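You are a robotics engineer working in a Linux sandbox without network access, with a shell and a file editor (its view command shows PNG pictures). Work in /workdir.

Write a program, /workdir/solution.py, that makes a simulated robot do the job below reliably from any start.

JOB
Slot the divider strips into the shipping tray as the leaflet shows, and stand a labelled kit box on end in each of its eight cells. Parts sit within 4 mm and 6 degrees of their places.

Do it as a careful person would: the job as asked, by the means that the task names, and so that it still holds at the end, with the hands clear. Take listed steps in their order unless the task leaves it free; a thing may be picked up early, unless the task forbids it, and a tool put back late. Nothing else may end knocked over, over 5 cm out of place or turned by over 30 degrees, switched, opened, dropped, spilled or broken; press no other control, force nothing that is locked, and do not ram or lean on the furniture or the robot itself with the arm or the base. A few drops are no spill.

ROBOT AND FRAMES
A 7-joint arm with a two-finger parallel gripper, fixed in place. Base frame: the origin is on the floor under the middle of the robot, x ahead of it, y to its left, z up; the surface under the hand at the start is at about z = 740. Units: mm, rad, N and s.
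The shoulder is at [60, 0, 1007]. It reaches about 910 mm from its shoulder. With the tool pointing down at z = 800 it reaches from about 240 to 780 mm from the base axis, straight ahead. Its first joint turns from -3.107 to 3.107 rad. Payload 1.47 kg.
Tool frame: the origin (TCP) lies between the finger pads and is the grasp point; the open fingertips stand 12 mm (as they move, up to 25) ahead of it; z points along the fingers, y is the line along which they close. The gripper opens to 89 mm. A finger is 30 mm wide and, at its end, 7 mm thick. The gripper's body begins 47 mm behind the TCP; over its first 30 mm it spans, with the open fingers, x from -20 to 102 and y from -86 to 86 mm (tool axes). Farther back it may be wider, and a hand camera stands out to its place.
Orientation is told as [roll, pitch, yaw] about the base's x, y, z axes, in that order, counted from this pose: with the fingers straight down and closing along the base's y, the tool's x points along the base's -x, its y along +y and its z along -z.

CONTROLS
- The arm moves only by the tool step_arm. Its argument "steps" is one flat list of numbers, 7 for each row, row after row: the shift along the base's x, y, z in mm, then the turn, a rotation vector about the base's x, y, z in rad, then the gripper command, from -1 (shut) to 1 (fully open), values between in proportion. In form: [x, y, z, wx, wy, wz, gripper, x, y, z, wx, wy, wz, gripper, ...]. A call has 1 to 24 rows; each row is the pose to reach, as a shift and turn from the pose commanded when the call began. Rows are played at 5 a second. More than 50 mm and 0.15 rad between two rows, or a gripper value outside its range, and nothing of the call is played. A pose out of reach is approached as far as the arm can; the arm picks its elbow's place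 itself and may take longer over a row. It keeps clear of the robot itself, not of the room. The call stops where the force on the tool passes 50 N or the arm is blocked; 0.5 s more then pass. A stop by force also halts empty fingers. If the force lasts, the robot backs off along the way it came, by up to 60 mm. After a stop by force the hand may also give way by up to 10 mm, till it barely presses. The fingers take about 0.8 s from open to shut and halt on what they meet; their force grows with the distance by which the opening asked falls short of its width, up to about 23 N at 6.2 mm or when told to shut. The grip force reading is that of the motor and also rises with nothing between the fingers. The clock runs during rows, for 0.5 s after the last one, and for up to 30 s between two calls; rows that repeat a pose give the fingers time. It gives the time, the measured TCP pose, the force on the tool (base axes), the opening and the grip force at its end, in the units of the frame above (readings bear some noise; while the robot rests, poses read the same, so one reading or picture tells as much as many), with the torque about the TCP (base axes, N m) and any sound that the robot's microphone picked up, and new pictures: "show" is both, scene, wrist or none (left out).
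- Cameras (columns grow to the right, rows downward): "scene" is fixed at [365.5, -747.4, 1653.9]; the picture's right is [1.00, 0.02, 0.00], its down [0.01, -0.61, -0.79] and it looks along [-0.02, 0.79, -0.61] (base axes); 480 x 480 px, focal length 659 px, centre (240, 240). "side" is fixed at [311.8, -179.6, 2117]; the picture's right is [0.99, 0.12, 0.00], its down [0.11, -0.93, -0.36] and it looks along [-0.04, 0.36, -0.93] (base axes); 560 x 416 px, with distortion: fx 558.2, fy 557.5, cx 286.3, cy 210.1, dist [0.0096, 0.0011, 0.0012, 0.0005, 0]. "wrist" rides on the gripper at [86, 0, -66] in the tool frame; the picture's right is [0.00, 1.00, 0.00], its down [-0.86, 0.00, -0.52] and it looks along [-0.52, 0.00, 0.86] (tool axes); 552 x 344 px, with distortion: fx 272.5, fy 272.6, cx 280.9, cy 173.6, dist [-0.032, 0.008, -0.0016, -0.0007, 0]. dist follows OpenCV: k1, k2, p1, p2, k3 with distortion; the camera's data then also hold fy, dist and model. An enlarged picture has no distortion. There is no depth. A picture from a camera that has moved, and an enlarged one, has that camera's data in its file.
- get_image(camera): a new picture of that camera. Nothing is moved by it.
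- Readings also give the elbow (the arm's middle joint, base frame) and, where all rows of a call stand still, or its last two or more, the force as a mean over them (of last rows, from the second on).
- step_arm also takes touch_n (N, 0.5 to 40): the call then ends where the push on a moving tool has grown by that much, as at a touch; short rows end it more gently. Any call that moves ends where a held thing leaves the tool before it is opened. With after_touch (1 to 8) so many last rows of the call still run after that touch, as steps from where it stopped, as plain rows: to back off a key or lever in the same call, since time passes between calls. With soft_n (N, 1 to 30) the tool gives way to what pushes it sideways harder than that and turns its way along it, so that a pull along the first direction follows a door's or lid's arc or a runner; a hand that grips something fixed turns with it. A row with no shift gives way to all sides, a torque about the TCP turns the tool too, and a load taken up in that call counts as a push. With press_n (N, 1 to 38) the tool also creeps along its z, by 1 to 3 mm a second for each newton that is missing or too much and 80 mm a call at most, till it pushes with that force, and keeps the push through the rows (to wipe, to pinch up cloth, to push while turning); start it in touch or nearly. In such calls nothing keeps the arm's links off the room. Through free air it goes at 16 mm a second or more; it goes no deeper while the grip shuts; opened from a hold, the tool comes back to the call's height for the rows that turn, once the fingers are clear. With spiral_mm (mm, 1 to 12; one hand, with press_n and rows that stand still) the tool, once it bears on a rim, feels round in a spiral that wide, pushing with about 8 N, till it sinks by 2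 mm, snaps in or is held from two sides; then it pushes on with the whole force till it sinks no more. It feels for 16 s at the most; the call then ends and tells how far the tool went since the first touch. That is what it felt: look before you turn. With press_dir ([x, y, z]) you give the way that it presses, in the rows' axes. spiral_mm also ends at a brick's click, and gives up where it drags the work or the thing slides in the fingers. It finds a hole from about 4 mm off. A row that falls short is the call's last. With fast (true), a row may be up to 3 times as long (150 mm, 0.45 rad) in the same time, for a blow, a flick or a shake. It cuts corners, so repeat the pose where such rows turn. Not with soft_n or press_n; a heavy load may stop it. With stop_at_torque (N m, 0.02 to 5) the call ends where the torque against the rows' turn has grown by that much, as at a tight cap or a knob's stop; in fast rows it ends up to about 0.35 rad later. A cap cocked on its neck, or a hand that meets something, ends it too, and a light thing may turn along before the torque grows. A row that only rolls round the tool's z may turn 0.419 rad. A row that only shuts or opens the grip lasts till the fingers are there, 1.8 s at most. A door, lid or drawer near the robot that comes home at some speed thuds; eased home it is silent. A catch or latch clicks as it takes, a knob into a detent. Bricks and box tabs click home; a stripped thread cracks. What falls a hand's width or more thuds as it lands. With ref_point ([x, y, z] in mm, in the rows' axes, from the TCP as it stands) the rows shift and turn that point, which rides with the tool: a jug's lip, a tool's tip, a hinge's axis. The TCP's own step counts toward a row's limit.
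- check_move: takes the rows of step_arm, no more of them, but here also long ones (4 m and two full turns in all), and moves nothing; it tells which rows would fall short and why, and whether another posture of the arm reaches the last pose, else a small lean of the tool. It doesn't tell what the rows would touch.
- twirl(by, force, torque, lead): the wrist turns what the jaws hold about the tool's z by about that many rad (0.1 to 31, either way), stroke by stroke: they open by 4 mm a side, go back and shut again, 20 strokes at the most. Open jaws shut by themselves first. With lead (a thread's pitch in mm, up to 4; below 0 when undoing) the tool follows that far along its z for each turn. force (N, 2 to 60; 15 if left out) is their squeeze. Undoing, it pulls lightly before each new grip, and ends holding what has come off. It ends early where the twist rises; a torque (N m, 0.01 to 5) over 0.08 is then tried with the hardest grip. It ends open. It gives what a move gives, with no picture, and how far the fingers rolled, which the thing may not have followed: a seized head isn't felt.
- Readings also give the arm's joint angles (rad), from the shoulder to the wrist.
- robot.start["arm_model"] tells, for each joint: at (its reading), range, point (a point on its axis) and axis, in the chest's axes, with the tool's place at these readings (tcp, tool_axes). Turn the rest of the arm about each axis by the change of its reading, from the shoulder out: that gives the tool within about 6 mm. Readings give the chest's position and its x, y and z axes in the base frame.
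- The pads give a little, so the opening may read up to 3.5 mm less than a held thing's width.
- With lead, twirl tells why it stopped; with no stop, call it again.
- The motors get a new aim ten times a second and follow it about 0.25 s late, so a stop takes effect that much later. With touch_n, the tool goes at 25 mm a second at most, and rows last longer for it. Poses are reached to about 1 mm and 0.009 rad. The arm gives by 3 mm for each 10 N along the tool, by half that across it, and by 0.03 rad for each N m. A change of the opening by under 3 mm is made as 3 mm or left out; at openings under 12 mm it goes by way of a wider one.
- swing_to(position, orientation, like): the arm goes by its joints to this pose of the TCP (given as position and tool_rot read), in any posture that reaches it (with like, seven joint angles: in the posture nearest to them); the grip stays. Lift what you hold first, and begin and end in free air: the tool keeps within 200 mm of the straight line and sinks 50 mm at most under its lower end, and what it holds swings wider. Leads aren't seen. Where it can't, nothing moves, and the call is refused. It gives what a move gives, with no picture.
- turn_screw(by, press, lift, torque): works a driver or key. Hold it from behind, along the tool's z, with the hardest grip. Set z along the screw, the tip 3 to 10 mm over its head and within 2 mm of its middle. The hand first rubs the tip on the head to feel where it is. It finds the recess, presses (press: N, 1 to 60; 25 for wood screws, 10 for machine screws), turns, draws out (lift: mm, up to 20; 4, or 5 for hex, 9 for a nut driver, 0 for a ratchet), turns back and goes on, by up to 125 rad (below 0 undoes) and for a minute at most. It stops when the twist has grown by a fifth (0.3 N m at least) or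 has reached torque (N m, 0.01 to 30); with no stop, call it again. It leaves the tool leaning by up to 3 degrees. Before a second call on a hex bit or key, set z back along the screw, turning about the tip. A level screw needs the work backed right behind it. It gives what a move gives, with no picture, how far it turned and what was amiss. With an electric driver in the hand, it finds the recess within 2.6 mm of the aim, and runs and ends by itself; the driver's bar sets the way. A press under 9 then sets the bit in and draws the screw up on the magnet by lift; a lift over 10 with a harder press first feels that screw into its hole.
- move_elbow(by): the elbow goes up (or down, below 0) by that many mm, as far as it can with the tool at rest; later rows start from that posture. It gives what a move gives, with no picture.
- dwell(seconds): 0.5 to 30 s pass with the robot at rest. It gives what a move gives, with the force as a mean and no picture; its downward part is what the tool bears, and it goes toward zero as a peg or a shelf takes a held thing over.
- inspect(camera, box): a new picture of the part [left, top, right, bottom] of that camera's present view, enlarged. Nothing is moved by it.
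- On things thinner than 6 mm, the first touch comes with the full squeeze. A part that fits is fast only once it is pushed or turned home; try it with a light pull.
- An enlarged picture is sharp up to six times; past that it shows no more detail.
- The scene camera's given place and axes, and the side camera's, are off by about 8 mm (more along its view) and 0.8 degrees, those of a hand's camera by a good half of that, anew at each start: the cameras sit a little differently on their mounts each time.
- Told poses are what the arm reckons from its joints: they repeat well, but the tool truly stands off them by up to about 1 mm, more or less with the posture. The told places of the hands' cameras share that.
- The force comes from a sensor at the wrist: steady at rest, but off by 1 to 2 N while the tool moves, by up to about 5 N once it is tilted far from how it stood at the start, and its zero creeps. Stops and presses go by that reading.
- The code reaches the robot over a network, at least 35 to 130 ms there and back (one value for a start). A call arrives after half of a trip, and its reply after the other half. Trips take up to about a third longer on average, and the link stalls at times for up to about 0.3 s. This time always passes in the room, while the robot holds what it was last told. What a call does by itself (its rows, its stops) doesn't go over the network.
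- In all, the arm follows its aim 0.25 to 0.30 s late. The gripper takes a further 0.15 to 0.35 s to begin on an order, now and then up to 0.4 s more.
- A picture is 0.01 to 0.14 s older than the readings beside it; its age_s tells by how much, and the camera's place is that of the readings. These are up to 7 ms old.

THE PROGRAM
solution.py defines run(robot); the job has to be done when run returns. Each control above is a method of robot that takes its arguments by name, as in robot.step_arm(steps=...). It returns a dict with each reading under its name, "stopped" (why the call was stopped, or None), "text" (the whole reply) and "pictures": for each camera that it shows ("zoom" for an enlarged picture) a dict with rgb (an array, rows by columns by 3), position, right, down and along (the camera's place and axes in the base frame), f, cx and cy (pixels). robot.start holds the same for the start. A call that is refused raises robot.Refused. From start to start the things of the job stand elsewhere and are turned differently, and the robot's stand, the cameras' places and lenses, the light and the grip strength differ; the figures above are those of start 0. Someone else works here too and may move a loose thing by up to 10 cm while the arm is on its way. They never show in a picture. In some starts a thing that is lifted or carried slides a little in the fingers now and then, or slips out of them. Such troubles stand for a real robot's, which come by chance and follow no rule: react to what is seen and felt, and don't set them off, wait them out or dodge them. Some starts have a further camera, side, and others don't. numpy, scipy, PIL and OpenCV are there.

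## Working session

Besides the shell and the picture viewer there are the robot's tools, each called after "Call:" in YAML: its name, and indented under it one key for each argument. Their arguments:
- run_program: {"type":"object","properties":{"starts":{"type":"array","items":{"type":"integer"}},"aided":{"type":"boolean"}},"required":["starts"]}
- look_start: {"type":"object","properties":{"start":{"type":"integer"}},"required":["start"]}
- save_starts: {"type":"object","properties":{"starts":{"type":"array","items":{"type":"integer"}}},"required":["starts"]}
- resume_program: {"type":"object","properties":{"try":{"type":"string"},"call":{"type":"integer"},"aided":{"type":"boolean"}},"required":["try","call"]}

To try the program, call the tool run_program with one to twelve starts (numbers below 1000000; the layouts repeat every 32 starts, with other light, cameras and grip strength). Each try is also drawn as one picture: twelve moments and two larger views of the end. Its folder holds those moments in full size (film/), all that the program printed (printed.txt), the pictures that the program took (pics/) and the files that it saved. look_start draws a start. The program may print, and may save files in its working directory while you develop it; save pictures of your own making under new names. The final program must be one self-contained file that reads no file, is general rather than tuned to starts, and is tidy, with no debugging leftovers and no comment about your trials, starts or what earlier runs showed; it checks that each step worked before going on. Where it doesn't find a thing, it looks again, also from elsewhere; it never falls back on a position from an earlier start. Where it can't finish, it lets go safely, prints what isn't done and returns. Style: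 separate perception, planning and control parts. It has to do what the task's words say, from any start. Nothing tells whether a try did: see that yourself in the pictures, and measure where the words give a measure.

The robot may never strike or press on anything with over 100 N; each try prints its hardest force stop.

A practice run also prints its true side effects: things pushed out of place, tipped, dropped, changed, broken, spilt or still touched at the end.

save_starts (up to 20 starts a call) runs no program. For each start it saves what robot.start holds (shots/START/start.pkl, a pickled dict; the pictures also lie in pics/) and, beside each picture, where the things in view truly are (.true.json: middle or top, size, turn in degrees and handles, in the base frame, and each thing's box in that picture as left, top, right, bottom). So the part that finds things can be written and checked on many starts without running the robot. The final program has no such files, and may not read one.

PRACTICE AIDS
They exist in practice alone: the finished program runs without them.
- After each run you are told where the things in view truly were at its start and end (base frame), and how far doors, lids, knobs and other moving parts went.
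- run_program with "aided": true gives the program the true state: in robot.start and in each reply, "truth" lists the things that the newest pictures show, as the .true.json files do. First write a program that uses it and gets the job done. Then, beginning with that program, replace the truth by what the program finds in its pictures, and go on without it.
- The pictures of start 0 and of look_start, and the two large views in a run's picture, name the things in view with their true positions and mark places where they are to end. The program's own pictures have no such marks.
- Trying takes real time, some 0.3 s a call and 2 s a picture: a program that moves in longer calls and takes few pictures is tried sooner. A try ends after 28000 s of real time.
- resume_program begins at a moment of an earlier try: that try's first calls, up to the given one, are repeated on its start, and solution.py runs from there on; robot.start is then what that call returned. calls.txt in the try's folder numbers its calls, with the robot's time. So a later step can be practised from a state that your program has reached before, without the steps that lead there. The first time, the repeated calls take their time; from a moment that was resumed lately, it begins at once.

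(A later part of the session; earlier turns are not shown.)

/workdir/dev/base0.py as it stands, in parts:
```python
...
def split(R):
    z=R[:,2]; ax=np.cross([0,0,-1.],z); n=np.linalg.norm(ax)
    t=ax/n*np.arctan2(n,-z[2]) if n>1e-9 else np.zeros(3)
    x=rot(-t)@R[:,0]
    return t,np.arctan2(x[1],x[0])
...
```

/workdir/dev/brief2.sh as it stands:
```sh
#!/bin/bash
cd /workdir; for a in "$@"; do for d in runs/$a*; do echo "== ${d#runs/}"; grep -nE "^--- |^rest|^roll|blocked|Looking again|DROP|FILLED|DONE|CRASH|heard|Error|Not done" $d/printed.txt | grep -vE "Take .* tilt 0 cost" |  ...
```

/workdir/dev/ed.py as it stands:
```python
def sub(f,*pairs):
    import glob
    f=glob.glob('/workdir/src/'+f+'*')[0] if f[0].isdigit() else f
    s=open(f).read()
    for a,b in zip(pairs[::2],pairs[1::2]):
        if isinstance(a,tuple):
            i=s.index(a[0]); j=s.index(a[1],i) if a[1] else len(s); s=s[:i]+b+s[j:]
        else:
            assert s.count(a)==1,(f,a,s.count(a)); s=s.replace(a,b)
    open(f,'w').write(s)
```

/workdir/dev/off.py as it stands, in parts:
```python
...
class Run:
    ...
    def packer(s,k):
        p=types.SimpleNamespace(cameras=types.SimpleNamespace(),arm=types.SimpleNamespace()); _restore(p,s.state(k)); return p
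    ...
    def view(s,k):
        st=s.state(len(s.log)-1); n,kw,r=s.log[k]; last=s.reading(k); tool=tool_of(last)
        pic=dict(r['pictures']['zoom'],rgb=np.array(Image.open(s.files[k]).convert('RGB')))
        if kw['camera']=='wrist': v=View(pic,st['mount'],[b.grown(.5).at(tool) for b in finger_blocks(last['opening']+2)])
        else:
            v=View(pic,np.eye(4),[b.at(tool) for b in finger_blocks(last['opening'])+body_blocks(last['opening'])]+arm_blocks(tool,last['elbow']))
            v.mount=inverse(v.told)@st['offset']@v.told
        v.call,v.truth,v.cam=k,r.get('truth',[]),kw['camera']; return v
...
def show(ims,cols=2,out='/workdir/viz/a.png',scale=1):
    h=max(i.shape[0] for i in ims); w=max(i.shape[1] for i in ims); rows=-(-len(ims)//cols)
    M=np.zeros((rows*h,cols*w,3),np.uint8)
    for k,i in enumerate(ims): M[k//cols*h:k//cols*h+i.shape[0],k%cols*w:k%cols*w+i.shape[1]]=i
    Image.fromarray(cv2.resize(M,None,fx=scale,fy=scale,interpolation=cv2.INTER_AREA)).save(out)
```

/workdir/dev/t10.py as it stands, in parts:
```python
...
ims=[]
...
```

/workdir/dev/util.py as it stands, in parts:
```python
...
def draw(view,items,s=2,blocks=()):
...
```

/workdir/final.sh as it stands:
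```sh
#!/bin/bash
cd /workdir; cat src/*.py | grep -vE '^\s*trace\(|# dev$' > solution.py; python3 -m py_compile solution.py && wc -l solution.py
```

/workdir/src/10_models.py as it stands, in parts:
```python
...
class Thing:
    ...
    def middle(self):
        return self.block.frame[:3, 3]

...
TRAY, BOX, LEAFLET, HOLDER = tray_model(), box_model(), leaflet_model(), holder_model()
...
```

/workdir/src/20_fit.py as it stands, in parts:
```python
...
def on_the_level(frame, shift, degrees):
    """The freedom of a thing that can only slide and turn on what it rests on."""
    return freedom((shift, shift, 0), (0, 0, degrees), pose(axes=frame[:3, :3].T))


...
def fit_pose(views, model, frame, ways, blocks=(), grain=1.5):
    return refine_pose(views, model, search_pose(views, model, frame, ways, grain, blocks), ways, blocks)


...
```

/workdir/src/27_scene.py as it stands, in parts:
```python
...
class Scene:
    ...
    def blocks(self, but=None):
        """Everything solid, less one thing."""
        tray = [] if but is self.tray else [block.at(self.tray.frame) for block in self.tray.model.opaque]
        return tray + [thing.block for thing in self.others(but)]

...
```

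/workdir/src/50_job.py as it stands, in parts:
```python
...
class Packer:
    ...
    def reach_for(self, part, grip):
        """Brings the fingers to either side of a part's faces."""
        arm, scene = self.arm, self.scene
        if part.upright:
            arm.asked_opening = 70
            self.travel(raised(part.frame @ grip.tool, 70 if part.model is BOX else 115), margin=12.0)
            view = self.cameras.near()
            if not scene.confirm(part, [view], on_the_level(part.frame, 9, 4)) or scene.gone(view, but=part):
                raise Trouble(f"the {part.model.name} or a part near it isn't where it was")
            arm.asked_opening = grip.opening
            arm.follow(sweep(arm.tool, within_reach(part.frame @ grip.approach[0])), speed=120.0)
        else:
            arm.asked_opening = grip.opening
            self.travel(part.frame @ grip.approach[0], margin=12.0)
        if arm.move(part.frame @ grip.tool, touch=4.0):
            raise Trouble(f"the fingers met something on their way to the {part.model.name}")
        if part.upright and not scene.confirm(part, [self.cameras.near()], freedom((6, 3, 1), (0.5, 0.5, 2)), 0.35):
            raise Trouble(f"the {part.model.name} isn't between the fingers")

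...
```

```bash
cd /workdir && cp -r src keep/src_068; dev/brief2.sh 068; echo; sed -n 266,272p runs/067_start138/printed.txt | cut -c1-150; sed -n 286,294p runs/067_start138/printed.txt | cut -c1-250; sed -n 462,471p runs/067_start140/printed.txt | cut -c1-150; python3 - <<'E'
exec(open('/workdir/dev/off.py').read())
R=Run('066_start137')
ks=[k for k in R.shots if 256<k<264]
print(ks); show([R.view(k).rgb.astype(np.uint8) for k in ks],2,scale=0.8)
for k in (257,262):
    print([(np.round(t['centre']).tolist(),t['tilt']) for t in R.view(k).truth if 'box' in t['name']])
print(R.log[259][2]['text'][:600])
E
```

```text
== 068_start142
3:  #426 t694 [389.1, 260.6, 1063.2] heard: thud
7:Looking again: the kit box or a part near it isn't where it was.
38:FILLED 10
39:--- place 11 Slide [ 50.33 463.95 761.55] tilt 90 
77:--- place 11 Roll [256.41 606.34 761.5 ] tilt 89 
85:roll 25 drift [ 2.48  3.58 -3.84] joints [ 74.  37.   1.  96.  -9.  41. -40.] 
87:roll 45 drift [ 3.    4.24 -2.92] joints [ 96.  30. -19. 113. -34.  22. -10.] 
88:  #514 t902 [203.1, 575.9, 811.0] [0.757, 0.005, -1.025] [0.0, 0.5, 1.2] 89.7 row 10: the arm was blocked (arm near the robot's
89:roll 59 drift [ 1.46  3.76 -1.74] joints [119.  34. -41. 118. -58.  16.  21.] 
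92:roll 81 drift [ 3.28  6.41 -0.45] joints [  98.   31.   -5.  120. -101.   52.   59.] 
122:--- place 11 Take [193.97 568.67 790.5 ] tilt 90 cost 42 open 64.0 depth None lean 15 
129:rest [193.91 619.4  740.  ] tilt 0 lean 75 
171:FILLED 11

confirm tray s0.87 n1111 d0.1 [0.3 -0.0 0.0 0.0 0.0 -0.0]
at place kit b s0.72 n458 d0.6 [-0.8 -2.5 -0.0 0.0 0.2 -0.5]
--- place 7 Take [259.67 375.18 815.  ] tilt 0 cost 0 open 58.0 depth None lean 0 
  #248 t399 [259.3, 374.8, 952.4] [0.002, 0.0, -0.712] [0.2, 0.3, 0.5] 70.0 
confirm kit b s0.38 n102 d0.5 [2.0 -0.1 0.0 0.0 0.0 -0.2]
Looking again: the kit box or a part near it isn't where it was.
  #250 t402 [259.4, 374.7, 1110.1] [0.002, 0.0, -0.712] [0.1, 0.4, 0.3] 88.9 
at place kit b s0.17 n75 d4.7 [-8.4 4.2 11.1 -0.9 1.0 0.1]
at place kit b s0.24 n105 d4.3 [-0.5 1.2 -10.1 -2.5 -3.4 -0.8]
fixture leafl s1.00 n107 d0.3 [658.9 381.5 740.0 0.0 0.0 -46.3]
fixture strip s0.99 n453 d0.2 [692.7 102.2 740.0 0.0 0.0 106.3]
stock [('kit b', 168.0, 479.0, 0), ('kit b', 477.0, 627.0, 0), ('kit b', 271.0, 621.0, 0), ('kit b', 306.0, 677.0, 0), ('kit b', 260.0, 375.0, 0), ('leafl', 711.0, 432.0, 0), ('strip', 693.0, 102.0, 0)] 
--- place 7 Take [259.93 375.22 815.  ] tilt 0 cost 4 open 58.0 depth None lean 4 
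  #268 t441 [259.1, 376.2, 951.5] [-0.007, -0.068, -0.717] [0.3, 0.1, 0.5] 70.0 
confirm kit b s0.48 n127 d0.4 [1.2 -0.4 0.0 0.0 0.0 0.9]
Looking again: the kit box or a part near it isn't where it was.
  #439 t757 [301.5, 615.3, 850.4] [0.002, 0.263, 2.501] [0.1, -0.3, -0.7] 42.0 
  #440 t762 [300.9, 605.2, 851.3] [0.691, 0.239, -1.594] [0.6, 0.4, 0.9] 42.0 
  #441 t767 [299.4, 595.8, 849.9] [-0.009, -1.311, 0.417] [0.0, -0.2, -0.4] 42.0 
hold kit b s0.15 n55 d1.1 [3.8 1.1 -1.0 0.5 -1.4 -0.4] | kit b s0.23 n81 d0.8 [5.5 -1.1 -0.2 -0.7 3.3 2.0]
  #444 t768 [300.5, 595.9, 841.1] [-0.004, -1.307, 0.42] [-0.1, -0.7, -0.2] 42.0 
  #445 t770 [300.1, 595.5, 833.7] [-0.007, -1.309, 0.424] [-0.1, -0.6, 1.2] 42.0 
  #446 t771 [299.9, 595.4, 833.2] [0.007, -1.305, 0.407] [0.3, -0.5, 1.1] 53.1 
  #447 t774 [299.5, 596.0, 877.9] [0.007, -1.305, 0.405] [-0.1, -0.3, 0.8] 53.1 
confirm kit b s0.22 n77 d0.4 [8.6 5.4 0.0 0.0 0.0 -0.3]
Looking again: the kit box wasn't seen where it was put down.
[257, 258, 262, 263]
[([233.0, 321.0, 815.0], 0), ([477.0, 326.0, 820.0], 0), ([514.0, 360.0, 820.0], 0), ([476.0, 538.0, 827.0], 0), ([153.0, 443.0, 815.0], 0), ([213.0, 502.0, 815.0], 0), ([442.0, 291.0, 820.0], 0), ([378.0, 677.0, 815.0], 0)]
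[([233.0, 321.0, 815.0], 0), ([477.0, 326.0, 820.0], 0), ([514.0, 360.0, 820.0], 0), ([411.0, 265.0, 981.0], 10), ([153.0, 443.0, 815.0], 0), ([213.0, 502.0, 815.0], 0), ([442.0, 291.0, 820.0], 0), ([378.0, 677.0, 815.0], 0)]
t: 415.3
position: [369.2, 432.5, 895.3]
tool_rot: [0.009, -0.002, -0.963]
contact_force: [0.5, 0.9, 2.7]
ft_torque: [0.09, -0.04, 0.03]
opening: 43.6
gripper_force: 23.6
joint angles: [0.581, 0.293, 0.405, 1.909, -0.145, 0.958, -1.126]
elbow: [158.1, 88.8, 1274.0]
joints allow a turn about the tool's z of: [4.363, -2.443]
chest position: [0.0, -0.0, 1007.0]
chest axes: [[1.0, 0.0, 0.0], [0.0, 1.0, 0.0], [0.0, 0.0, 1.0]]
```

View /workdir/viz/a.png

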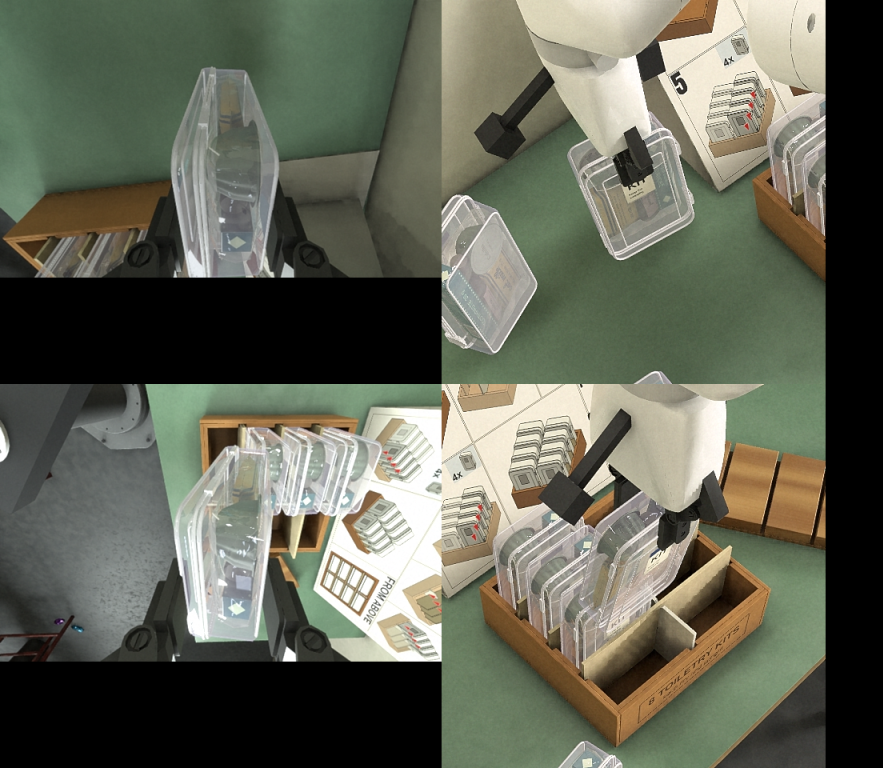

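```bash
cd /workdir && python3 - <<'E'
import glob,re
out={'kit b':[], 'strip':[]}; sec=[]
for f in sorted(glob.glob('runs/0[3-6]*/printed.txt')):
    L=open(f).read().split('\n')
    for i,l in enumerate(L):
        if l.startswith('--- ') and 'Take' in l and 'tilt 0 ' in l:
            c=[m for m in (re.match(r'confirm (kit b|white|beige) s(\S+) n(\d+) d(\S+) \[(\S+) (\S+)',x) for x in L[i+1:i+12]) if m]
            if c: m=c[0]; out['kit b' if m[1]=='kit b' else 'strip'].append((float(m[2]),f[5:-12],m[3],m[5],m[6]))
            if len(c)>1: sec.append((float(c[1][2]),f[5:-12],c[1][1]))
for k,v in out.items(): print(k,len(v),sorted(v)[:24 if k=='kit b' else 8])
print(sorted(sec)[:8])
E
python3 - <<'E'
exec(open('/workdir/dev/off.py').read())
R=Run('067_start138'); ims=[]
for k in (249,269):
    v=R.view(k); sc=R.packer(k).scene; p=min(sc.loose,key=lambda p:np.linalg.norm(p.middle[:2]-(260,375)))
    ims.append(draw(v,[(BOX,fit_pose([v],BOX,p.frame,on_the_level(p.frame,9,4),sc.blocks(but=p)))],2)[200:,250:850])
show(ims,2,scale=.8)
E
```

```text
kit b 423 [(0.0, '068_start142', '0', '-3.1', '10.4'), (0.31, '046_start81', '81', '0.1', '-2.3'), (0.38, '067_start138', '102', '2.0', '-0.1'), (0.48, '067_start138', '127', '1.2', '-0.4'), (0.53, '063_start109', '135', '-0.5', '-0.1'), (0.54, '046_start81', '149', '0.2', '0.6'), (0.54, '067_start138', '131', '-0.1', '-0.1'), (0.55, '046_start81', '149', '0.3', '0.4'), (0.55, '067_start138', '146', '-0.0', '-0.0'), (0.55, '067_start140', '146', '0.1', '-0.3'), (0.56, '060_start107', '149', '0.6', '0.2'), (0.56, '066_start135', '139', '-0.2', '0.2'), (0.57, '046_start81', '155', '-0.3', '0.3'), (0.57, '067_start142', '151', '0.3', '-0.1'), (0.58, '043_start71', '156', '0.1', '0.3'), (0.58, '060_start103', '155', '0.2', '-0.1'),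 (0.58, '066_start133', '154', '0.3', '-0.7'), (0.59, '064_start112', '156', '0.4', '0.3'), (0.59, '066_start133', '157', '0.8', '0.2'), (0.59, '067_start138', '156', '0.5', '0.2'), (0.6, '043_start71', '147', '-0.4', '-0.4'), (0.6, '060_start100', '146', '0.2', '-0.1'), (0.6, '063_start109', '159', '0.2', '0.1'), (0.6, '066_start133', '160', '0.1', '0.2')]
strip 198 [(0.74, '046_start99', '161', '6.9', '-0.6'), (0.81, '060_start105', '179', '-0.0', '-0.3'), (0.82, '063_start109', '181', '0.2', '-0.1'), (0.83, '060_start102', '167', '-0.2', '-0.4'), (0.83, '064_start114', '182', '-0.1', '-0.0'), (0.85, '046_start81', '188', '-0.2', '-0.3'), (0.85, '060_start105', '186', '-0.3', '0.2'), (0.85, '067_start138', '187', '-0.1', '0.3')]
[(0.42, '041_start46', 'beige'), (0.51, '060_start102', 'beige'), (0.56, '046_start99', 'beige'), (0.57, '067_start138', 'kit b'), (0.58, '046_start99', 'kit b'), (0.62, '066_start135', 'kit b'), (0.63, '046_start80', 'kit b'), (0.63, '060_start100', 'kit b')]
```

View /workdir/viz/a.png

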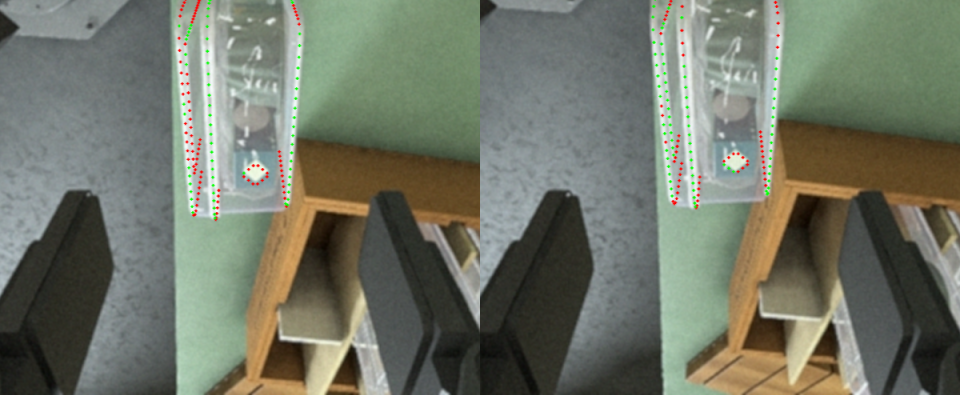

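```bash
cd /workdir && python3 - <<'E'
import glob,re
o=[]; low=[]; at=[]; tr=[]; g=[]
for f in sorted(glob.glob('runs/0[4-6]*/printed.txt')):
    s=open(f).read()
    for m in re.finditer(r'^hold (.....) s(\S+) n(\d+) d\S+ \[(.*?)\] \| .....\ s(\S+) n(\d+) d\S+ \[(.*?)\]',s,re.M):
        far=int(m[6])>1.05*int(m[3]); v=[float(x) for x in (m[7] if far else m[4]).split()]; su=float(m[5] if far else m[2])
        if su>.4 and v[2]<-4: o.append((v[2],m[1][0]))
        if su<.5: low.append((su,f[5:-12]))
    tr+=[(float(x),f[5:-12]) for x in re.findall(r'^confirm tray s(\S+)',s,re.M)]
    at+=[(float(x),f[5:-12]) for x in re.findall(r'^confirm tray.*\nat place ..... s(\S+)',s,re.M)]
    g+=[float(x) for x in re.findall(r'^gone\? ..... s(\S+)',s,re.M)]
print(len(o),sorted(o)[:30]); print(len(low),sorted(low)[-12:]); print('tray',len(tr),sorted(tr)[:16]); print('at',len(at),sorted(at)[:12]); print(len(g),sorted(g)[:15])
exec(open('/workdir/dev/ed.py').read())
sub('50',"on_the_level(part.frame, 9, 4)) or scene.gone","on_the_level(part.frame, 9, 4), 0.36) or scene.gone")
E
```

```text
28 [(-14.3, 'w'), (-13.8, 'k'), (-13.6, 'k'), (-13.4, 'k'), (-11.9, 'k'), (-11.7, 'k'), (-9.9, 'k'), (-9.8, 'k'), (-9.8, 'k'), (-9.1, 'b'), (-9.0, 'k'), (-8.4, 'w'), (-7.7, 'w'), (-7.2, 'k'), (-7.0, 'k'), (-6.9, 'k'), (-6.0, 'k'), (-5.9, 'k'), (-5.7, 'b'), (-5.5, 'k'), (-5.4, 'k'), (-5.2, 'k'), (-5.1, 'k'), (-5.0, 'k'), (-4.7, 'b'), (-4.6, 'b'), (-4.6, 'k'), (-4.1, 'k')]
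16 [(0.42, '060_start107'), (0.42, '060_start107'), (0.45, '060_start107'), (0.45, '060_start107'), (0.46, '060_start107'), (0.46, '060_start107'), (0.46, '060_start107'), (0.46, '064_start112'), (0.47, '060_start107'), (0.47, '060_start107'), (0.48, '060_start107'), (0.48, '067_start139')]
tray 1852 [(0.36, '066_start134'), (0.64, '066_start128'), (0.68, '066_start135'), (0.68, '066_start135'), (0.69, '066_start135'), (0.7, '046_start99'), (0.7, '066_start135'), (0.71, '066_start133'), (0.71, '066_start135'), (0.71, '067_start134'), (0.72, '060_start107'), (0.72, '063_start111'), (0.72, '063_start113'), (0.73, '046_start83'), (0.73, '046_start96'), (0.73, '046_start99')]
at 605 [(0.65, '066_start133'), (0.68, '046_start83'), (0.68, '046_start99'), (0.69, '046_start83'), (0.69, '046_start83'), (0.69, '046_start83'), (0.69, '060_start107'), (0.69, '066_start133'), (0.69, '066_start133'), (0.69, '066_start133'), (0.69, '067_start138'), (0.69, '067_start143')]
594 [0.31, 0.41, 0.56, 0.6, 0.61, 0.62, 0.63, 0.64, 0.65, 0.65, 0.66, 0.67, 0.67, 0.67, 0.67]
```

```bash
cd /workdir && ./final.sh && wc -l solution.py && awk 'length>120' solution.py | head && grep -n "def pick" -A70 src/50_job.py | head -150
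```

```text
2316 solution.py
2316 solution.py
156:    def pick(self, part, grip):
157-        arm = self.arm
158-        width = part.model.size[2 if grip.depth else 1]
159-        (self.straddle if grip.depth else self.reach_for)(part, grip)
160-        arm.grip(width - 3 if grip.depth else 0)
161-        if not -2.0 < arm.opening - width < 6.0:
162-            raise Trouble(f"the fingers didn't close on the {part.model.name}")
163-        self.held, self.hold, self.bad_rests = part, inverse(arm.tool) @ part.frame, []
164-        arm.move(raised(arm.tool, 12 if part.model is BOX and part.upright else 24), speed=50.0)
165-        skew = 0 if grip.depth else abs(grip.tool[1, 2]) / DEG
166-        self.measure_hold(self.cameras.both(part.middle), roll=4 + skew)
167-
168-    def still_holds(self):
169-        return self.arm.opening > max(self.held.model.size[1] - 3.0, self.arm.asked_opening + 1.0)
170-
171-    def measure_hold(self, views, roll=1.0):
172-        """Finds how the part now sits in the fingers; it may have slid or turned between the pads.
173-
174-        Tells whether the views were good enough for that.
175-        """
176-        part = self.held
177-        if not self.still_holds():
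178-            raise Trouble(f"the {part.model.name} slipped out of the fingers")
179-        part.frame = self.arm.tool @ self.hold
180-        pads = inverse(self.hold) @ PADS
181-        near = fit_pose(views, part.model, part.frame, freedom((3, 1.4, 3), (roll, 1.5, 0.7), pads))
182-        rough = search_pose(views, part.model, part.frame, freedom((12, 0, 14), (roll, 14, 0), pads), 2.5)
183-        far = fit_pose(views, part.model, rough, freedom((3, 1.4, 6), (1, 1.5, 0.7), pads))
184-        trace("hold", part, near, far)
185-        fit = far if far.count > 1.05 * near.count else near
186-        if fit.holds(0.35, 1.4):
187-            part.frame, self.hold = fit.frame, inverse(self.arm.tool) @ fit.frame
188-        return part.frame is fit.frame
189-
190-    def carry_low(self):
191-        way = low_way(self.scene, self.held, self.arm.tool)
192-        if len(way) > 1:
193-            self.arm.follow(way, speed=140.0)
194-
195-    def let_go(self, gap=5.5):
196-        self.arm.grip(np.clip(self.arm.opening + gap, 16, FULL_OPENING))
197-        self.held = None
198-        self.arm.move(within_reach(shifted(self.arm.tool, way_out(self.arm.tool))), speed=50.0)
199-
200-    def set_down(self):
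201-        """Puts the held part down where it can be taken in a better way."""
202-        part, arm, room = self.held, self.arm, Room(self.scene, self.held)
203-        opening = min(round(arm.opening) + 11, FULL_OPENING)
204-        rests = (rest for rests in rests_of(room) for rest in rests
205-                 if not any(is_near(rest, bad, 80, 40) for bad in self.bad_rests))
206-        rest = choose_rest(room, rests, self.hold, opening, leeway=5.0)
207-        if rest is None:
208-            raise Trouble(f"there is no room to put the {part.model.name} down")
209-        self.bad_rests.append(rest)
210-        trace(f"rest {rest[:3, 3]} tilt {tilt_of(rest) / DEG:.0f} lean {lean_of(rest @ inverse(self.hold)) / DEG:.0f}", None)
211-        self.travel(shifted(rest, 16 * Z) @ inverse(self.hold), margin=10.0)
212-        self.measure_hold(self.cameras.both(Thing(part.model, rest).middle), roll=4.0)
213-        if not arm.move(shifted(rest, 6 * Z) @ inverse(self.hold), touch=4.0):
214-            arm.move(shifted(rest, -2 * Z) @ inverse(self.hold), speed=10.0, touch=2.5)
215-        part.frame = rest
216-        self.let_go(gap=11.0)
217-        self.upset = part.middle
218-        if not self.scene.confirm(part, self.cameras.both(part.middle), on_the_level(rest, 12, 6)):
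219-            raise Trouble(f"the {part.model.name} wasn't seen where it was put down")
220-
221-    # ---- parts that the hand can't get at ----
222-
223-    def roll(self, move):
224-        """Tips a flat box onto its side."""
225-        arm, across = self.arm, move.hinge[:3, 1]
226-        arm.asked_opening = FULL_OPENING
```

```bash
cd /workdir && sed -n 1,520p solution.py
```

```text
"""Slots four divider strips into a shipping tray and stands a kit box in each of its eight cells.

The file has five parts: geometry and part models, perception, planning, control, and the job
that ties them together. Lengths are in mm, angles in rad, poses are 4 x 4 matrices.
"""
import collections
import contextlib
import copy
import functools
import itertools

import cv2
import numpy as np
from scipy import ndimage
from scipy.interpolate import interp1d
from scipy.optimize import least_squares
from scipy.spatial import ConvexHull
from scipy.spatial.transform import Rotation, Slerp

# ======================================================================================
# Geometry
# ======================================================================================

X, Y, Z = np.eye(3)
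DEG = np.pi / 180
HALF_TURN = np.diag([-1.0, -1.0, 1.0, 1.0])


def wrap(angle):
    return (angle + np.pi) % (2 * np.pi) - np.pi


def unit(v):
    return v / np.maximum(np.linalg.norm(v, axis=-1, keepdims=True), 1e-9)


def turn(rotvec):
    return Rotation.from_rotvec(rotvec).as_matrix()


def rotvec_of(matrix):
    return Rotation.from_matrix(matrix[:3, :3]).as_rotvec()


def swing_between(a, b):
    """The least turn (rotation vector) that takes one direction to another."""
    axis = np.cross(a, b)
    return unit(axis) * np.arctan2(np.linalg.norm(axis), a @ b)


def pose(place=(0, 0, 0), axes=np.eye(3)):
    result = np.eye(4)
    result[:3, :3], result[:3, 3] = axes, place
    return result


def level_pose(x, y, z, yaw):
    return pose((x, y, z), turn(Z * yaw))


def inverse(frame):
    return pose(-frame[:3, :3].T @ frame[:3, 3], frame[:3, :3].T)


def apply(frame, points):
    return np.asarray(points, float) @ frame[:3, :3].T + frame[:3, 3]


def shifted(frame, shift):
    return pose(frame[:3, 3] + shift, frame[:3, :3])


def turned_about(frame, point, rotvec):
    rotation = turn(rotvec)
    return pose(point - rotation @ point, rotation) @ frame


def nudged(frame, step):
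    """The pose after a small shift (step[:3]) and turn (step[3:]) along its own axes."""
    return frame @ pose(step[:3], turn(step[3:]))


def yaw_of(frame):
    return np.arctan2(frame[1, 0], frame[0, 0])


def tilt_of(frame):
    return np.arccos(np.clip(frame[2, 2], -1, 1))


def apart(a, b):
    """Distance and angle between two poses."""
    return np.linalg.norm(a[:3, 3] - b[:3, 3]), np.linalg.norm(rotvec_of(inverse(a) @ b))


def is_near(a, b, distance, degrees):
    return np.all(np.less(apart(a, b), (distance, degrees * DEG)))


def depth_inside(outline, points):
    """How far points lie inside a convex outline on the level."""
    return -(points[..., :2] @ outline.equations[:, :2].T + outline.equations[:, 2]).max(axis=-1)


class Block:
    """A cuboid, given by the pose of its middle and its half sizes."""

    def __init__(self, frame, half):
        self.frame, self.half = frame, np.asarray(half, float)

    @classmethod
    def between(cls, low, high):
        low, high = np.asarray(low, float), np.asarray(high, float)
        return cls(pose((low + high) / 2), np.abs(high - low) / 2)

    def at(self, frame):
        return Block(frame @ self.frame, self.half)

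    def grown(self, margin):
        return Block(self.frame, self.half + margin)

    def corners(self):
        return apply(self.frame, np.array(list(itertools.product((-1, 1), repeat=3))) * self.half)

    def skin(self, spacing, edges_only=False):
        """Points spread over the faces."""
        ticks = [np.linspace(-h, h, int(np.ceil(2 * h / spacing)) + 1) for h in self.half]
        points = np.stack(np.meshgrid(*ticks), axis=-1).reshape(-1, 3)
        return apply(self.frame, points[np.isclose(np.abs(points), self.half).sum(axis=1) > edges_only])

    def distance(self, points):
        """How far points lie outside (above 0) or inside (below 0)."""
        excess = np.abs(apply(inverse(self.frame), points)) - self.half
        return np.linalg.norm(np.maximum(excess, 0), axis=-1) + np.minimum(excess.max(axis=-1), 0)

    def hides(self, points, eye):
        """Which of the points it hides from the eye."""
        back = inverse(self.frame)
        start = apply(back, points)
        ray = apply(back, eye) - start
        ray[np.abs(ray) < 1e-9] = 1e-9
        a, b = (-self.half - start) / ray, (self.half - start) / ray
        enter, leave = np.minimum(a, b).max(axis=-1), np.maximum(a, b).min(axis=-1)
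        return (enter < leave) & (leave > 0) & (enter < 1)


# ======================================================================================
# Part models. A part's origin is the middle of its foot, x runs along it and z points up.
# ======================================================================================

TABLE = 740.0                     # height of the table top
TRAY_SIZE = (230.0, 216.0, 70.0)
BOX_SIZE = (98.0, 42.0, 150.0)
WALL = 10.0                       # tray wall with its grooved liner
FLOOR = 5.0                       # tray floor, and the bottom of the holder's slots
PITCH = 50.0                      # from one cross strip to the next
GREY, BROWN, WARM = (0.3, 0.4, 0.3), (1.3, -0.5, -0.3), (1.5, 0.0, -1.5)
EDGE, EITHER, BEAD = range(3)     # brighter on its inward side; brighter on either side; a bright line

# Two short lines (their middles, and their common run) of which the first looks brighter from the side
# `facing`. Marks tell a part's top from its foot.
Mark = collections.namedtuple("Mark", "bright dark run facing channel")


class Model:
    """What a part looks like: points on its edges and bright lines, and the blocks that hide them.

    `channel` weighs red, green and blue so that the part stands out bright.
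    """

    def __init__(self, name, size, channel, spacing):
        self.name, self.size = name, np.asarray(size, float)
        self.channel, self.spacing = tuple(channel), spacing
        self.hull = Block(pose(Z * self.size[2] / 2), self.size / 2)
        self.opaque, self.straights, self.marks = [], [], []
        self.points, self.tangents, self.across, self.facing = (np.zeros((0, 3)) for _ in range(4))
        self.widths, self.weights, self.kinds = np.zeros(0), np.zeros(0), np.zeros(0, int)

    def skin(self):
        return self.hull.skin(8.0)

    @property
    def pieces(self):
        return [self]

    def at(self, frame):
        """The model's looks at a pose."""
        moved = copy.copy(self)
        moved.points, moved.opaque = apply(frame, self.points), [block.at(frame) for block in self.opaque]
        directions = np.array([self.tangents, self.across, self.facing])
        moved.tangents, moved.across, moved.facing = directions @ frame[:3, :3].T
        return moved

    def add(self, kind, corners, across=(0, 0, 0), width=0.0, facing=(0, 0, 0), weight=1.0):
        """A line through the corners, which shows only from the side `facing` if that is given.

        `across` points inward from an edge, or draws a bead out sideways.
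        """
        corners = np.asarray(corners, float)
        lengths = np.linalg.norm(np.diff(corners, axis=0), axis=1)
        marks = np.concatenate([[0], np.cumsum(lengths)])
        count = max(3, int(round(marks[-1] / self.spacing)))
        where = (np.arange(count) + 0.5) / count * marks[-1]
        piece = np.searchsorted(marks, where) - 1
        tangents = unit(np.diff(corners, axis=0))[piece]
        self.points = np.vstack([self.points, corners[piece] + tangents * (where - marks[piece])[:, None]])
        self.tangents = np.vstack([self.tangents, tangents])
        self.across = np.vstack([self.across, np.tile(across, (count, 1))])
        self.facing = np.vstack([self.facing, np.tile(facing, (count, 1))])
        self.widths = np.append(self.widths, np.full(count, width))
        self.weights = np.append(self.weights, np.full(count, weight))
        self.kinds = np.append(self.kinds, np.full(count, kind))
        self.straights += [corners[k:k + 2] for k in np.flatnonzero(lengths > 30)]

    def outline(self, kind, corners):
        """The sides of a rectangle."""
        corners = np.asarray(corners, float)
        for a, b in zip(corners, np.roll(corners, -1, axis=0)):
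            self.add(kind, [a, b], unit(corners.mean(axis=0) - (a + b) / 2))


def tray_model(contents=()):
    """The tray with the parts that are seated in it. Its rim doesn't stand out from its outer faces."""
    model = Model("tray", TRAY_SIZE, BROWN, 4.0)
    height = Z * TRAY_SIZE[2]
    for out, along, grooves in ((X, Y, (-PITCH, 0, PITCH)), (Y, X, (0,))):
        half_out, half_along = model.hull.half @ out, model.hull.half @ along
        for side in (out, -out):
            outer, inner = side * half_out + height, side * (half_out - WALL) + height
            ends = [outer - along * half_along, outer + along * half_along]
            model.add(EDGE, ends, -side, facing=-side)
            model.add(EDGE, ends - height, Z, facing=side)
            stops = [WALL - half_along - 4, *grooves, half_along - WALL + 4]
            for a, b in zip(stops, stops[1:]):
                model.add(EDGE, [inner + along * (a + 7), inner + along * (b - 7)], side)
            model.opaque.append(Block.between(inner - along * half_along - height, ends[1]))
    model.opaque += [part.block for part in contents]
    strips = [part for part in contents if part.model is not BOX]
    if len(strips) == 4:
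        for strip, side, half in itertools.product(strips, (-1, 1), (-1, 1)):
            ends = apply(strip.block.frame, strip.block.half * [(0.05 * half, side, 1), (0.9 * half, side, 1)])
            if all(box.block.distance(ends).max() > 9 for box in contents if box.model is BOX):
                model.add(EDGE, ends, -side * strip.frame[:3, 1])
    return model


def strip_model(name, length, upper_slots, lower_slots):
    model = Model(name, (length, 4.0, 88.0), GREY, 4.0)
    model.opaque.append(model.hull)
    end, face, top = length / 2, 2.0, 88.0
    stops = [-end - 6, *upper_slots, end + 6]
    for side in (-1, 1):
        y, x = side * face, side * end
        for a, b in zip(stops, stops[1:]):
            model.add(EDGE, [(a + 7, y, top), (b - 7, y, top)], -side * Y)
        model.add(EDGE, [(x, -0.6, top), (x, 0.6, top)], -side * X, weight=5.0)
        model.add(EITHER, [(x, -0.6, 0), (x, 0.6, 0)], weight=5.0)
        model.add(EITHER, [(-end, y, top), (-end, y, 0), (end, y, 0), (end, y, top)])
        for slots, low, high in ((upper_slots, top / 2, top - 4), (lower_slots, 4, top / 2)):
            for slot, flank in itertools.product(slots, (-2.75, 2.75)):
                model.add(EITHER, [(slot + flank, y, low), (slot + flank, y, high)])
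                gap = np.array([slot, y, (low + high) / 2])
                model.marks.append(Mark(gap + 3 * flank * X, gap, 14 * Z, side * Y, GREY))
    return model


def rounded_ring(y, left, right, bottom, top, bend):
    """The corners of a rounded rectangle across the y axis."""
    middles = [(right - bend, top - bend), (left + bend, top - bend),
               (left + bend, bottom + bend), (right - bend, bottom + bend)]
    ring = [(x + bend * np.cos(angle), y, z + bend * np.sin(angle))
            for quarter, (x, z) in enumerate(middles)
            for angle in (quarter + np.linspace(0, 1, 5)) * np.pi / 2]
    return ring + ring[:1]


def box_model():
    """A clear box with its lid and label toward -y and its latches toward x.

    Inside are a tan carton and a teal one, which has a pale diamond on its top.
    """
    model = Model("kit box", BOX_SIZE, (0.5, 0.0, 0.5), 4.0)
    model.opaque.append(Block.between((-40, -17, -2), (38, 17, 131)))
    model.add(BEAD, rounded_ring(20.1, -42.6, 40.4, 5.1, 144.9, 8.8), width=1.7)
    model.add(BEAD, rounded_ring(-10.4, -47.8, 46.1, 0.2, 149.8, 13.5), 2 * Y, width=2.0)
    model.add(BEAD, rounded_ring(-19.6, -46.3, 44.1, 1.8, 148.2, 11.4), width=2.5)
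    model.add(BEAD, rounded_ring(-20.2, -31.7, 29.5, 18.5, 131.5, 2.0), width=1.2)
    diamond = np.array([28.3, 6.7, 132.6])
    model.outline(EDGE, [diamond + 6.1 * tip for tip in (X, Y, -X, -Y)])
    model.marks = [Mark((9, -20.5, 94), (-10, -20.5, 56), 6 * Z, -Y, GREY),
                   Mark((-28, -5, 75), (28, -4, 75), 25 * Z, -Y, WARM),
                   Mark((-15, 15, 66), (28, 17, 66), 22 * Z, Y, WARM),
                   Mark((48, -4, 116), (48, -4, 95), 4 * Z, X, GREY),
                   Mark((48, -4, 32), (48, -4, 53), 4 * Z, X, GREY),
                   Mark((-39, 5, 75), (-45, 20, 75), 20 * Z, -X, WARM),
                   Mark(diamond, diamond + (7, 7, 0), 2 * X, Z, GREY)]
    return model


def leaflet_model():
    """An A3 board that leans back; its origin is the middle of its lower edge."""
    model = Model("leaflet", (420.0, 4.0, 297.0), GREY, 10.0)
    lean = pose(4.8 * Z, turn(-29.3 * DEG * X))
    model.hull = model.hull.at(lean)
    model.outline(EDGE, apply(lean, [(-210, 0, 0), (210, 0, 0), (210, 0, 297), (-210, 0, 297)]))
    return model


def holder_model():
    """The wooden block in whose slots the strips stand."""
    model = Model("strip holder", (120.0, 230.0, 22.0), BROWN, 4.0)
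    model.opaque.append(model.hull)
    model.outline(EDGE, [(-60, -115, 22), (60, -115, 22), (60, 115, 22), (-60, 115, 22)])
    return model


class Thing:
    """A model at a pose."""

    def __init__(self, model, frame):
        self.model, self.frame = model, frame

    @property
    def block(self):
        return self.model.hull.at(self.frame)

    @property
    def middle(self):
        return self.block.frame[:3, 3]

    @property
    def upright(self):
        return tilt_of(self.frame) < 7 * DEG

    def overlaps(self, other, gap=3.0):
        """Whether the two can't both be there."""
        core = Block(self.block.frame, np.maximum(self.block.half - 7, 0.1))
        return other.block.distance(core.skin(8.0)).min() < gap


class Group:
    """Several things that are fitted as one model."""

    def __init__(self, things):
        self.pieces = [thing.model.at(thing.frame) for thing in things]
        self.points = np.vstack([piece.points for piece in self.pieces])
        opaque = [block for piece in self.pieces for block in piece.opaque]
        for piece in self.pieces:
            piece.opaque = opaque


TRAY, BOX, LEAFLET, HOLDER = tray_model(), box_model(), leaflet_model(), holder_model()
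WHITE = strip_model("white strip", 203.0, (-PITCH, 0, PITCH), ())
BEIGE = strip_model("beige strip", 217.0, (), (0,))

# The places in the tray's frame, in the leaflet's order: the white strip, the beige strips across
# it, the left column of boxes and then the right one, with their labels to the front.
PLACES = [Thing(WHITE, level_pose(0, 0, FLOOR + 2, 90 * DEG)),
          *(Thing(BEIGE, level_pose(0, row * PITCH, FLOOR + 2, 0)) for row in (1, 0, -1)),
          *(Thing(BOX, level_pose(x, row * PITCH, FLOOR, 0))
            for x in (-53.5, 53.5) for row in (1.5, 0.5, -0.5, -1.5))]


# ======================================================================================
# Model of the arm and the hand
# ======================================================================================

SHOULDER = np.array([60.0, 0.0, 1007.0])
UPPER_ARM, FOREARM, WRIST_OFFSET, FOREARM_KINK = 298.0, 351.0, 76.0, 12.75 * DEG
STRETCH = UPPER_ARM + FOREARM - 5
LAST_JOINT = -247.0 * Z   # in the tool frame
PADS = pose(12 * Z)       # the middle of the pads, in the tool frame
TWIST_LIMIT = 155 * DEG
FULL_OPENING = 89.0
MAST_BEARING = 97 * DEG   # beyond this, the elbow comes near the mast on the robot's stand


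def fingertips(opening):
    """How far the fingertips stand ahead of the TCP; the fingers swing on 55 mm links."""
    return np.sqrt(55 ** 2 - (opening / 2 - 9) ** 2) - 30


def finger_blocks(opening):
    """The fingers in the tool frame: their thin ends, their shanks and their knuckles."""
    tip, inside = fingertips(opening), opening / 2
    return [Block.between((-half_width, side * inside, tip - start), (half_width, side * (inside + thick), tip - end))
            for side in (-1, 1)
            for half_width, thick, start, end in ((15, 7, 0, 7), (16, 12, 7, 40), (20, 32, 40, 75))]


def body_blocks(opening):
    """The fingers' links, the gripper's body, the camera and the wrist, in the tool frame."""
    links = opening / 2 + 42
    return [Block.between((-20, -links, -110), (20, links, -47)), Block.between((-40, -65, -175), (40, 65, -77)),
            Block.between((20, -48, -110), (108, 48, -47)), Block.between((-50, -50, -300), (50, 50, -175))]


@functools.lru_cache
def hand_points(opening):
    return np.vstack([block.skin(7.0) for block in finger_blocks(opening)]
                     + [block.skin(*how) for block in body_blocks(opening) for how in ((20.0,), (7.0, True))])


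def arm_blocks(tool, elbow):
    """The column, the upper arm and the forearm, roughly."""
    joints = [np.r_[SHOULDER[:2], TABLE], SHOULDER, np.asarray(elbow), apply(tool, LAST_JOINT)]
    return [Block(pose((a + b) / 2, turn(swing_between(Z, b - a))), (65, 65, np.linalg.norm(b - a) / 2 + 50))
            for a, b in zip(joints, joints[1:])]


def pointing_down(heading):
    """Tool axes with the fingers straight down and the camera's side toward `heading`."""
    return turn(Z * heading) @ np.diag([1.0, -1.0, -1.0])


def lean_and_heading(tool):
    """Splits a tool's orientation into a lean (rotation vector) and the heading before that lean."""
    lean = swing_between(-Z, tool[:3, 2])
    return lean, yaw_of(turn(-lean) @ tool[:3, :3])


def bearing(point):
    return np.arctan2(point[1] - SHOULDER[1], point[0] - SHOULDER[0])


def radius(point):
    return np.hypot(point[0] - SHOULDER[0], point[1] - SHOULDER[1])


def polar(angle, distance, height):
    return np.array([SHOULDER[0] + distance * np.cos(angle), SHOULDER[1] + distance * np.sin(angle), height])


def lean_of(tool):
    return np.pi - tilt_of(tool)


def twist(tool):
    """How far the last joint is wound from the middle of its range, if the tool doesn't lean much."""
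    return wrap(lean_and_heading(tool)[1] - bearing(apply(tool, LAST_JOINT)))


def spare_reach(tool):
    """How much further the arm could stretch at this tool pose."""
    last_joint = apply(tool, LAST_JOINT) - SHOULDER
    along = last_joint @ tool[:3, 2]
    return STRETCH - np.hypot(along, np.linalg.norm(last_joint - along * tool[:3, 2]) - WRIST_OFFSET)


class Posture:
    """The arm at a tool pose, with its elbow up and in its upright plane."""

    def __init__(self, tool):
        axis, last_joint = tool[:3, 2], apply(tool, LAST_JOINT) - SHOULDER
        forearm = unit(last_joint)
        for _ in range(4):
            out = unit(forearm - (forearm @ axis) * axis)
            wrist = last_joint - WRIST_OFFSET * out
            span, ahead = np.clip(np.linalg.norm(wrist), 100, STRETCH), unit(wrist * (1, 1, 0))
            slope = (np.arctan2(wrist[2], wrist @ ahead) - FOREARM_KINK
                     - np.arccos((FOREARM ** 2 + span ** 2 - UPPER_ARM ** 2) / (2 * FOREARM * span)))
            forearm = np.cos(slope) * ahead + np.sin(slope) * Z
        # Points along the forearm's middle; it bulges to one side at the wrist.
        spine = SHOULDER + wrist - np.outer((0, 60, 120, 180), forearm)
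        self.spine = np.vstack([spine, spine[:2] + 36 * np.cross(axis, out)])
        bend = np.arccos(forearm @ axis)
        roll = np.arccos(np.clip(unit(np.cross(forearm, axis)) @ np.cross(Z, ahead), -1, 1))
        wound = twist(tool) + wrap(np.arctan2(np.cross(tool[:3, 0], out) @ axis, out @ tool[:3, 0]) - twist(tool))
        self.easy = (np.linalg.norm(wrist) < STRETCH and wrist @ ahead > 200 and bearing(spine[0]) < MAST_BEARING
                     and 25 * DEG < bend < 165 * DEG and roll < 125 * DEG
                     and max(abs(wound), abs(twist(tool))) < TWIST_LIMIT)


# ======================================================================================
# Perception: pictures, and fitting a model to them
# ======================================================================================

class View:
    """An undistorted picture with its camera. `mount` corrects the camera's told pose."""

    def __init__(self, picture, mount, screens=()):
        self.rgb = np.asarray(picture["rgb"], np.float32)
        axes = np.column_stack([picture[key] for key in ("right", "down", "along")])
        self.told = pose(picture["position"], Rotation.from_matrix(axes).as_matrix())
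        self.focal, self.centre = picture["f"], np.array([picture["cx"], picture["cy"]]) - 0.5
        self.mount, self.screens = mount, list(screens)
        self._channels, self._edges = {}, {}

    @property
    def camera(self):
        return self.told @ self.mount

    def project(self, points):
        """Pixels and depths of points."""
        local = apply(inverse(self.camera), points)
        depth = np.maximum(local[..., 2], 1.0)
        return self.centre + self.focal * local[..., :2] / depth[..., None], depth

    def rays(self, pixels):
        flat = (pixels - self.centre) / self.focal
        return np.concatenate([flat, np.ones_like(flat[..., :1])], axis=-1) @ self.camera[:3, :3].T

    def on_level(self, pixels, height):
        """Where the pixels' rays meet a level plane."""
        rays, eye = self.rays(pixels), self.camera[:3, 3]
        return eye + rays * (height - eye[2]) / np.minimum(rays[..., 2:], -1e-3)

    def open_pixels(self):
        """A mask of the pixels that the hand doesn't hide, less the picture's border."""
        mask = np.zeros(self.rgb.shape[:2], np.uint8)
        mask[2:-2, 2:-2] = 1
        for block in self.screens:
            cv2.fillConvexPoly(mask, cv2.convexHull(np.int32(self.project(block.corners())[0])), 0)
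        return mask > 0

    def sees(self, points, blocks=(), border=3):
        """Which points lie in the picture and are hidden neither by the hand nor by the blocks."""
        pixels, depth = self.project(points)
        limit = np.array(self.rgb.shape[1::-1]) - 1 - border
```

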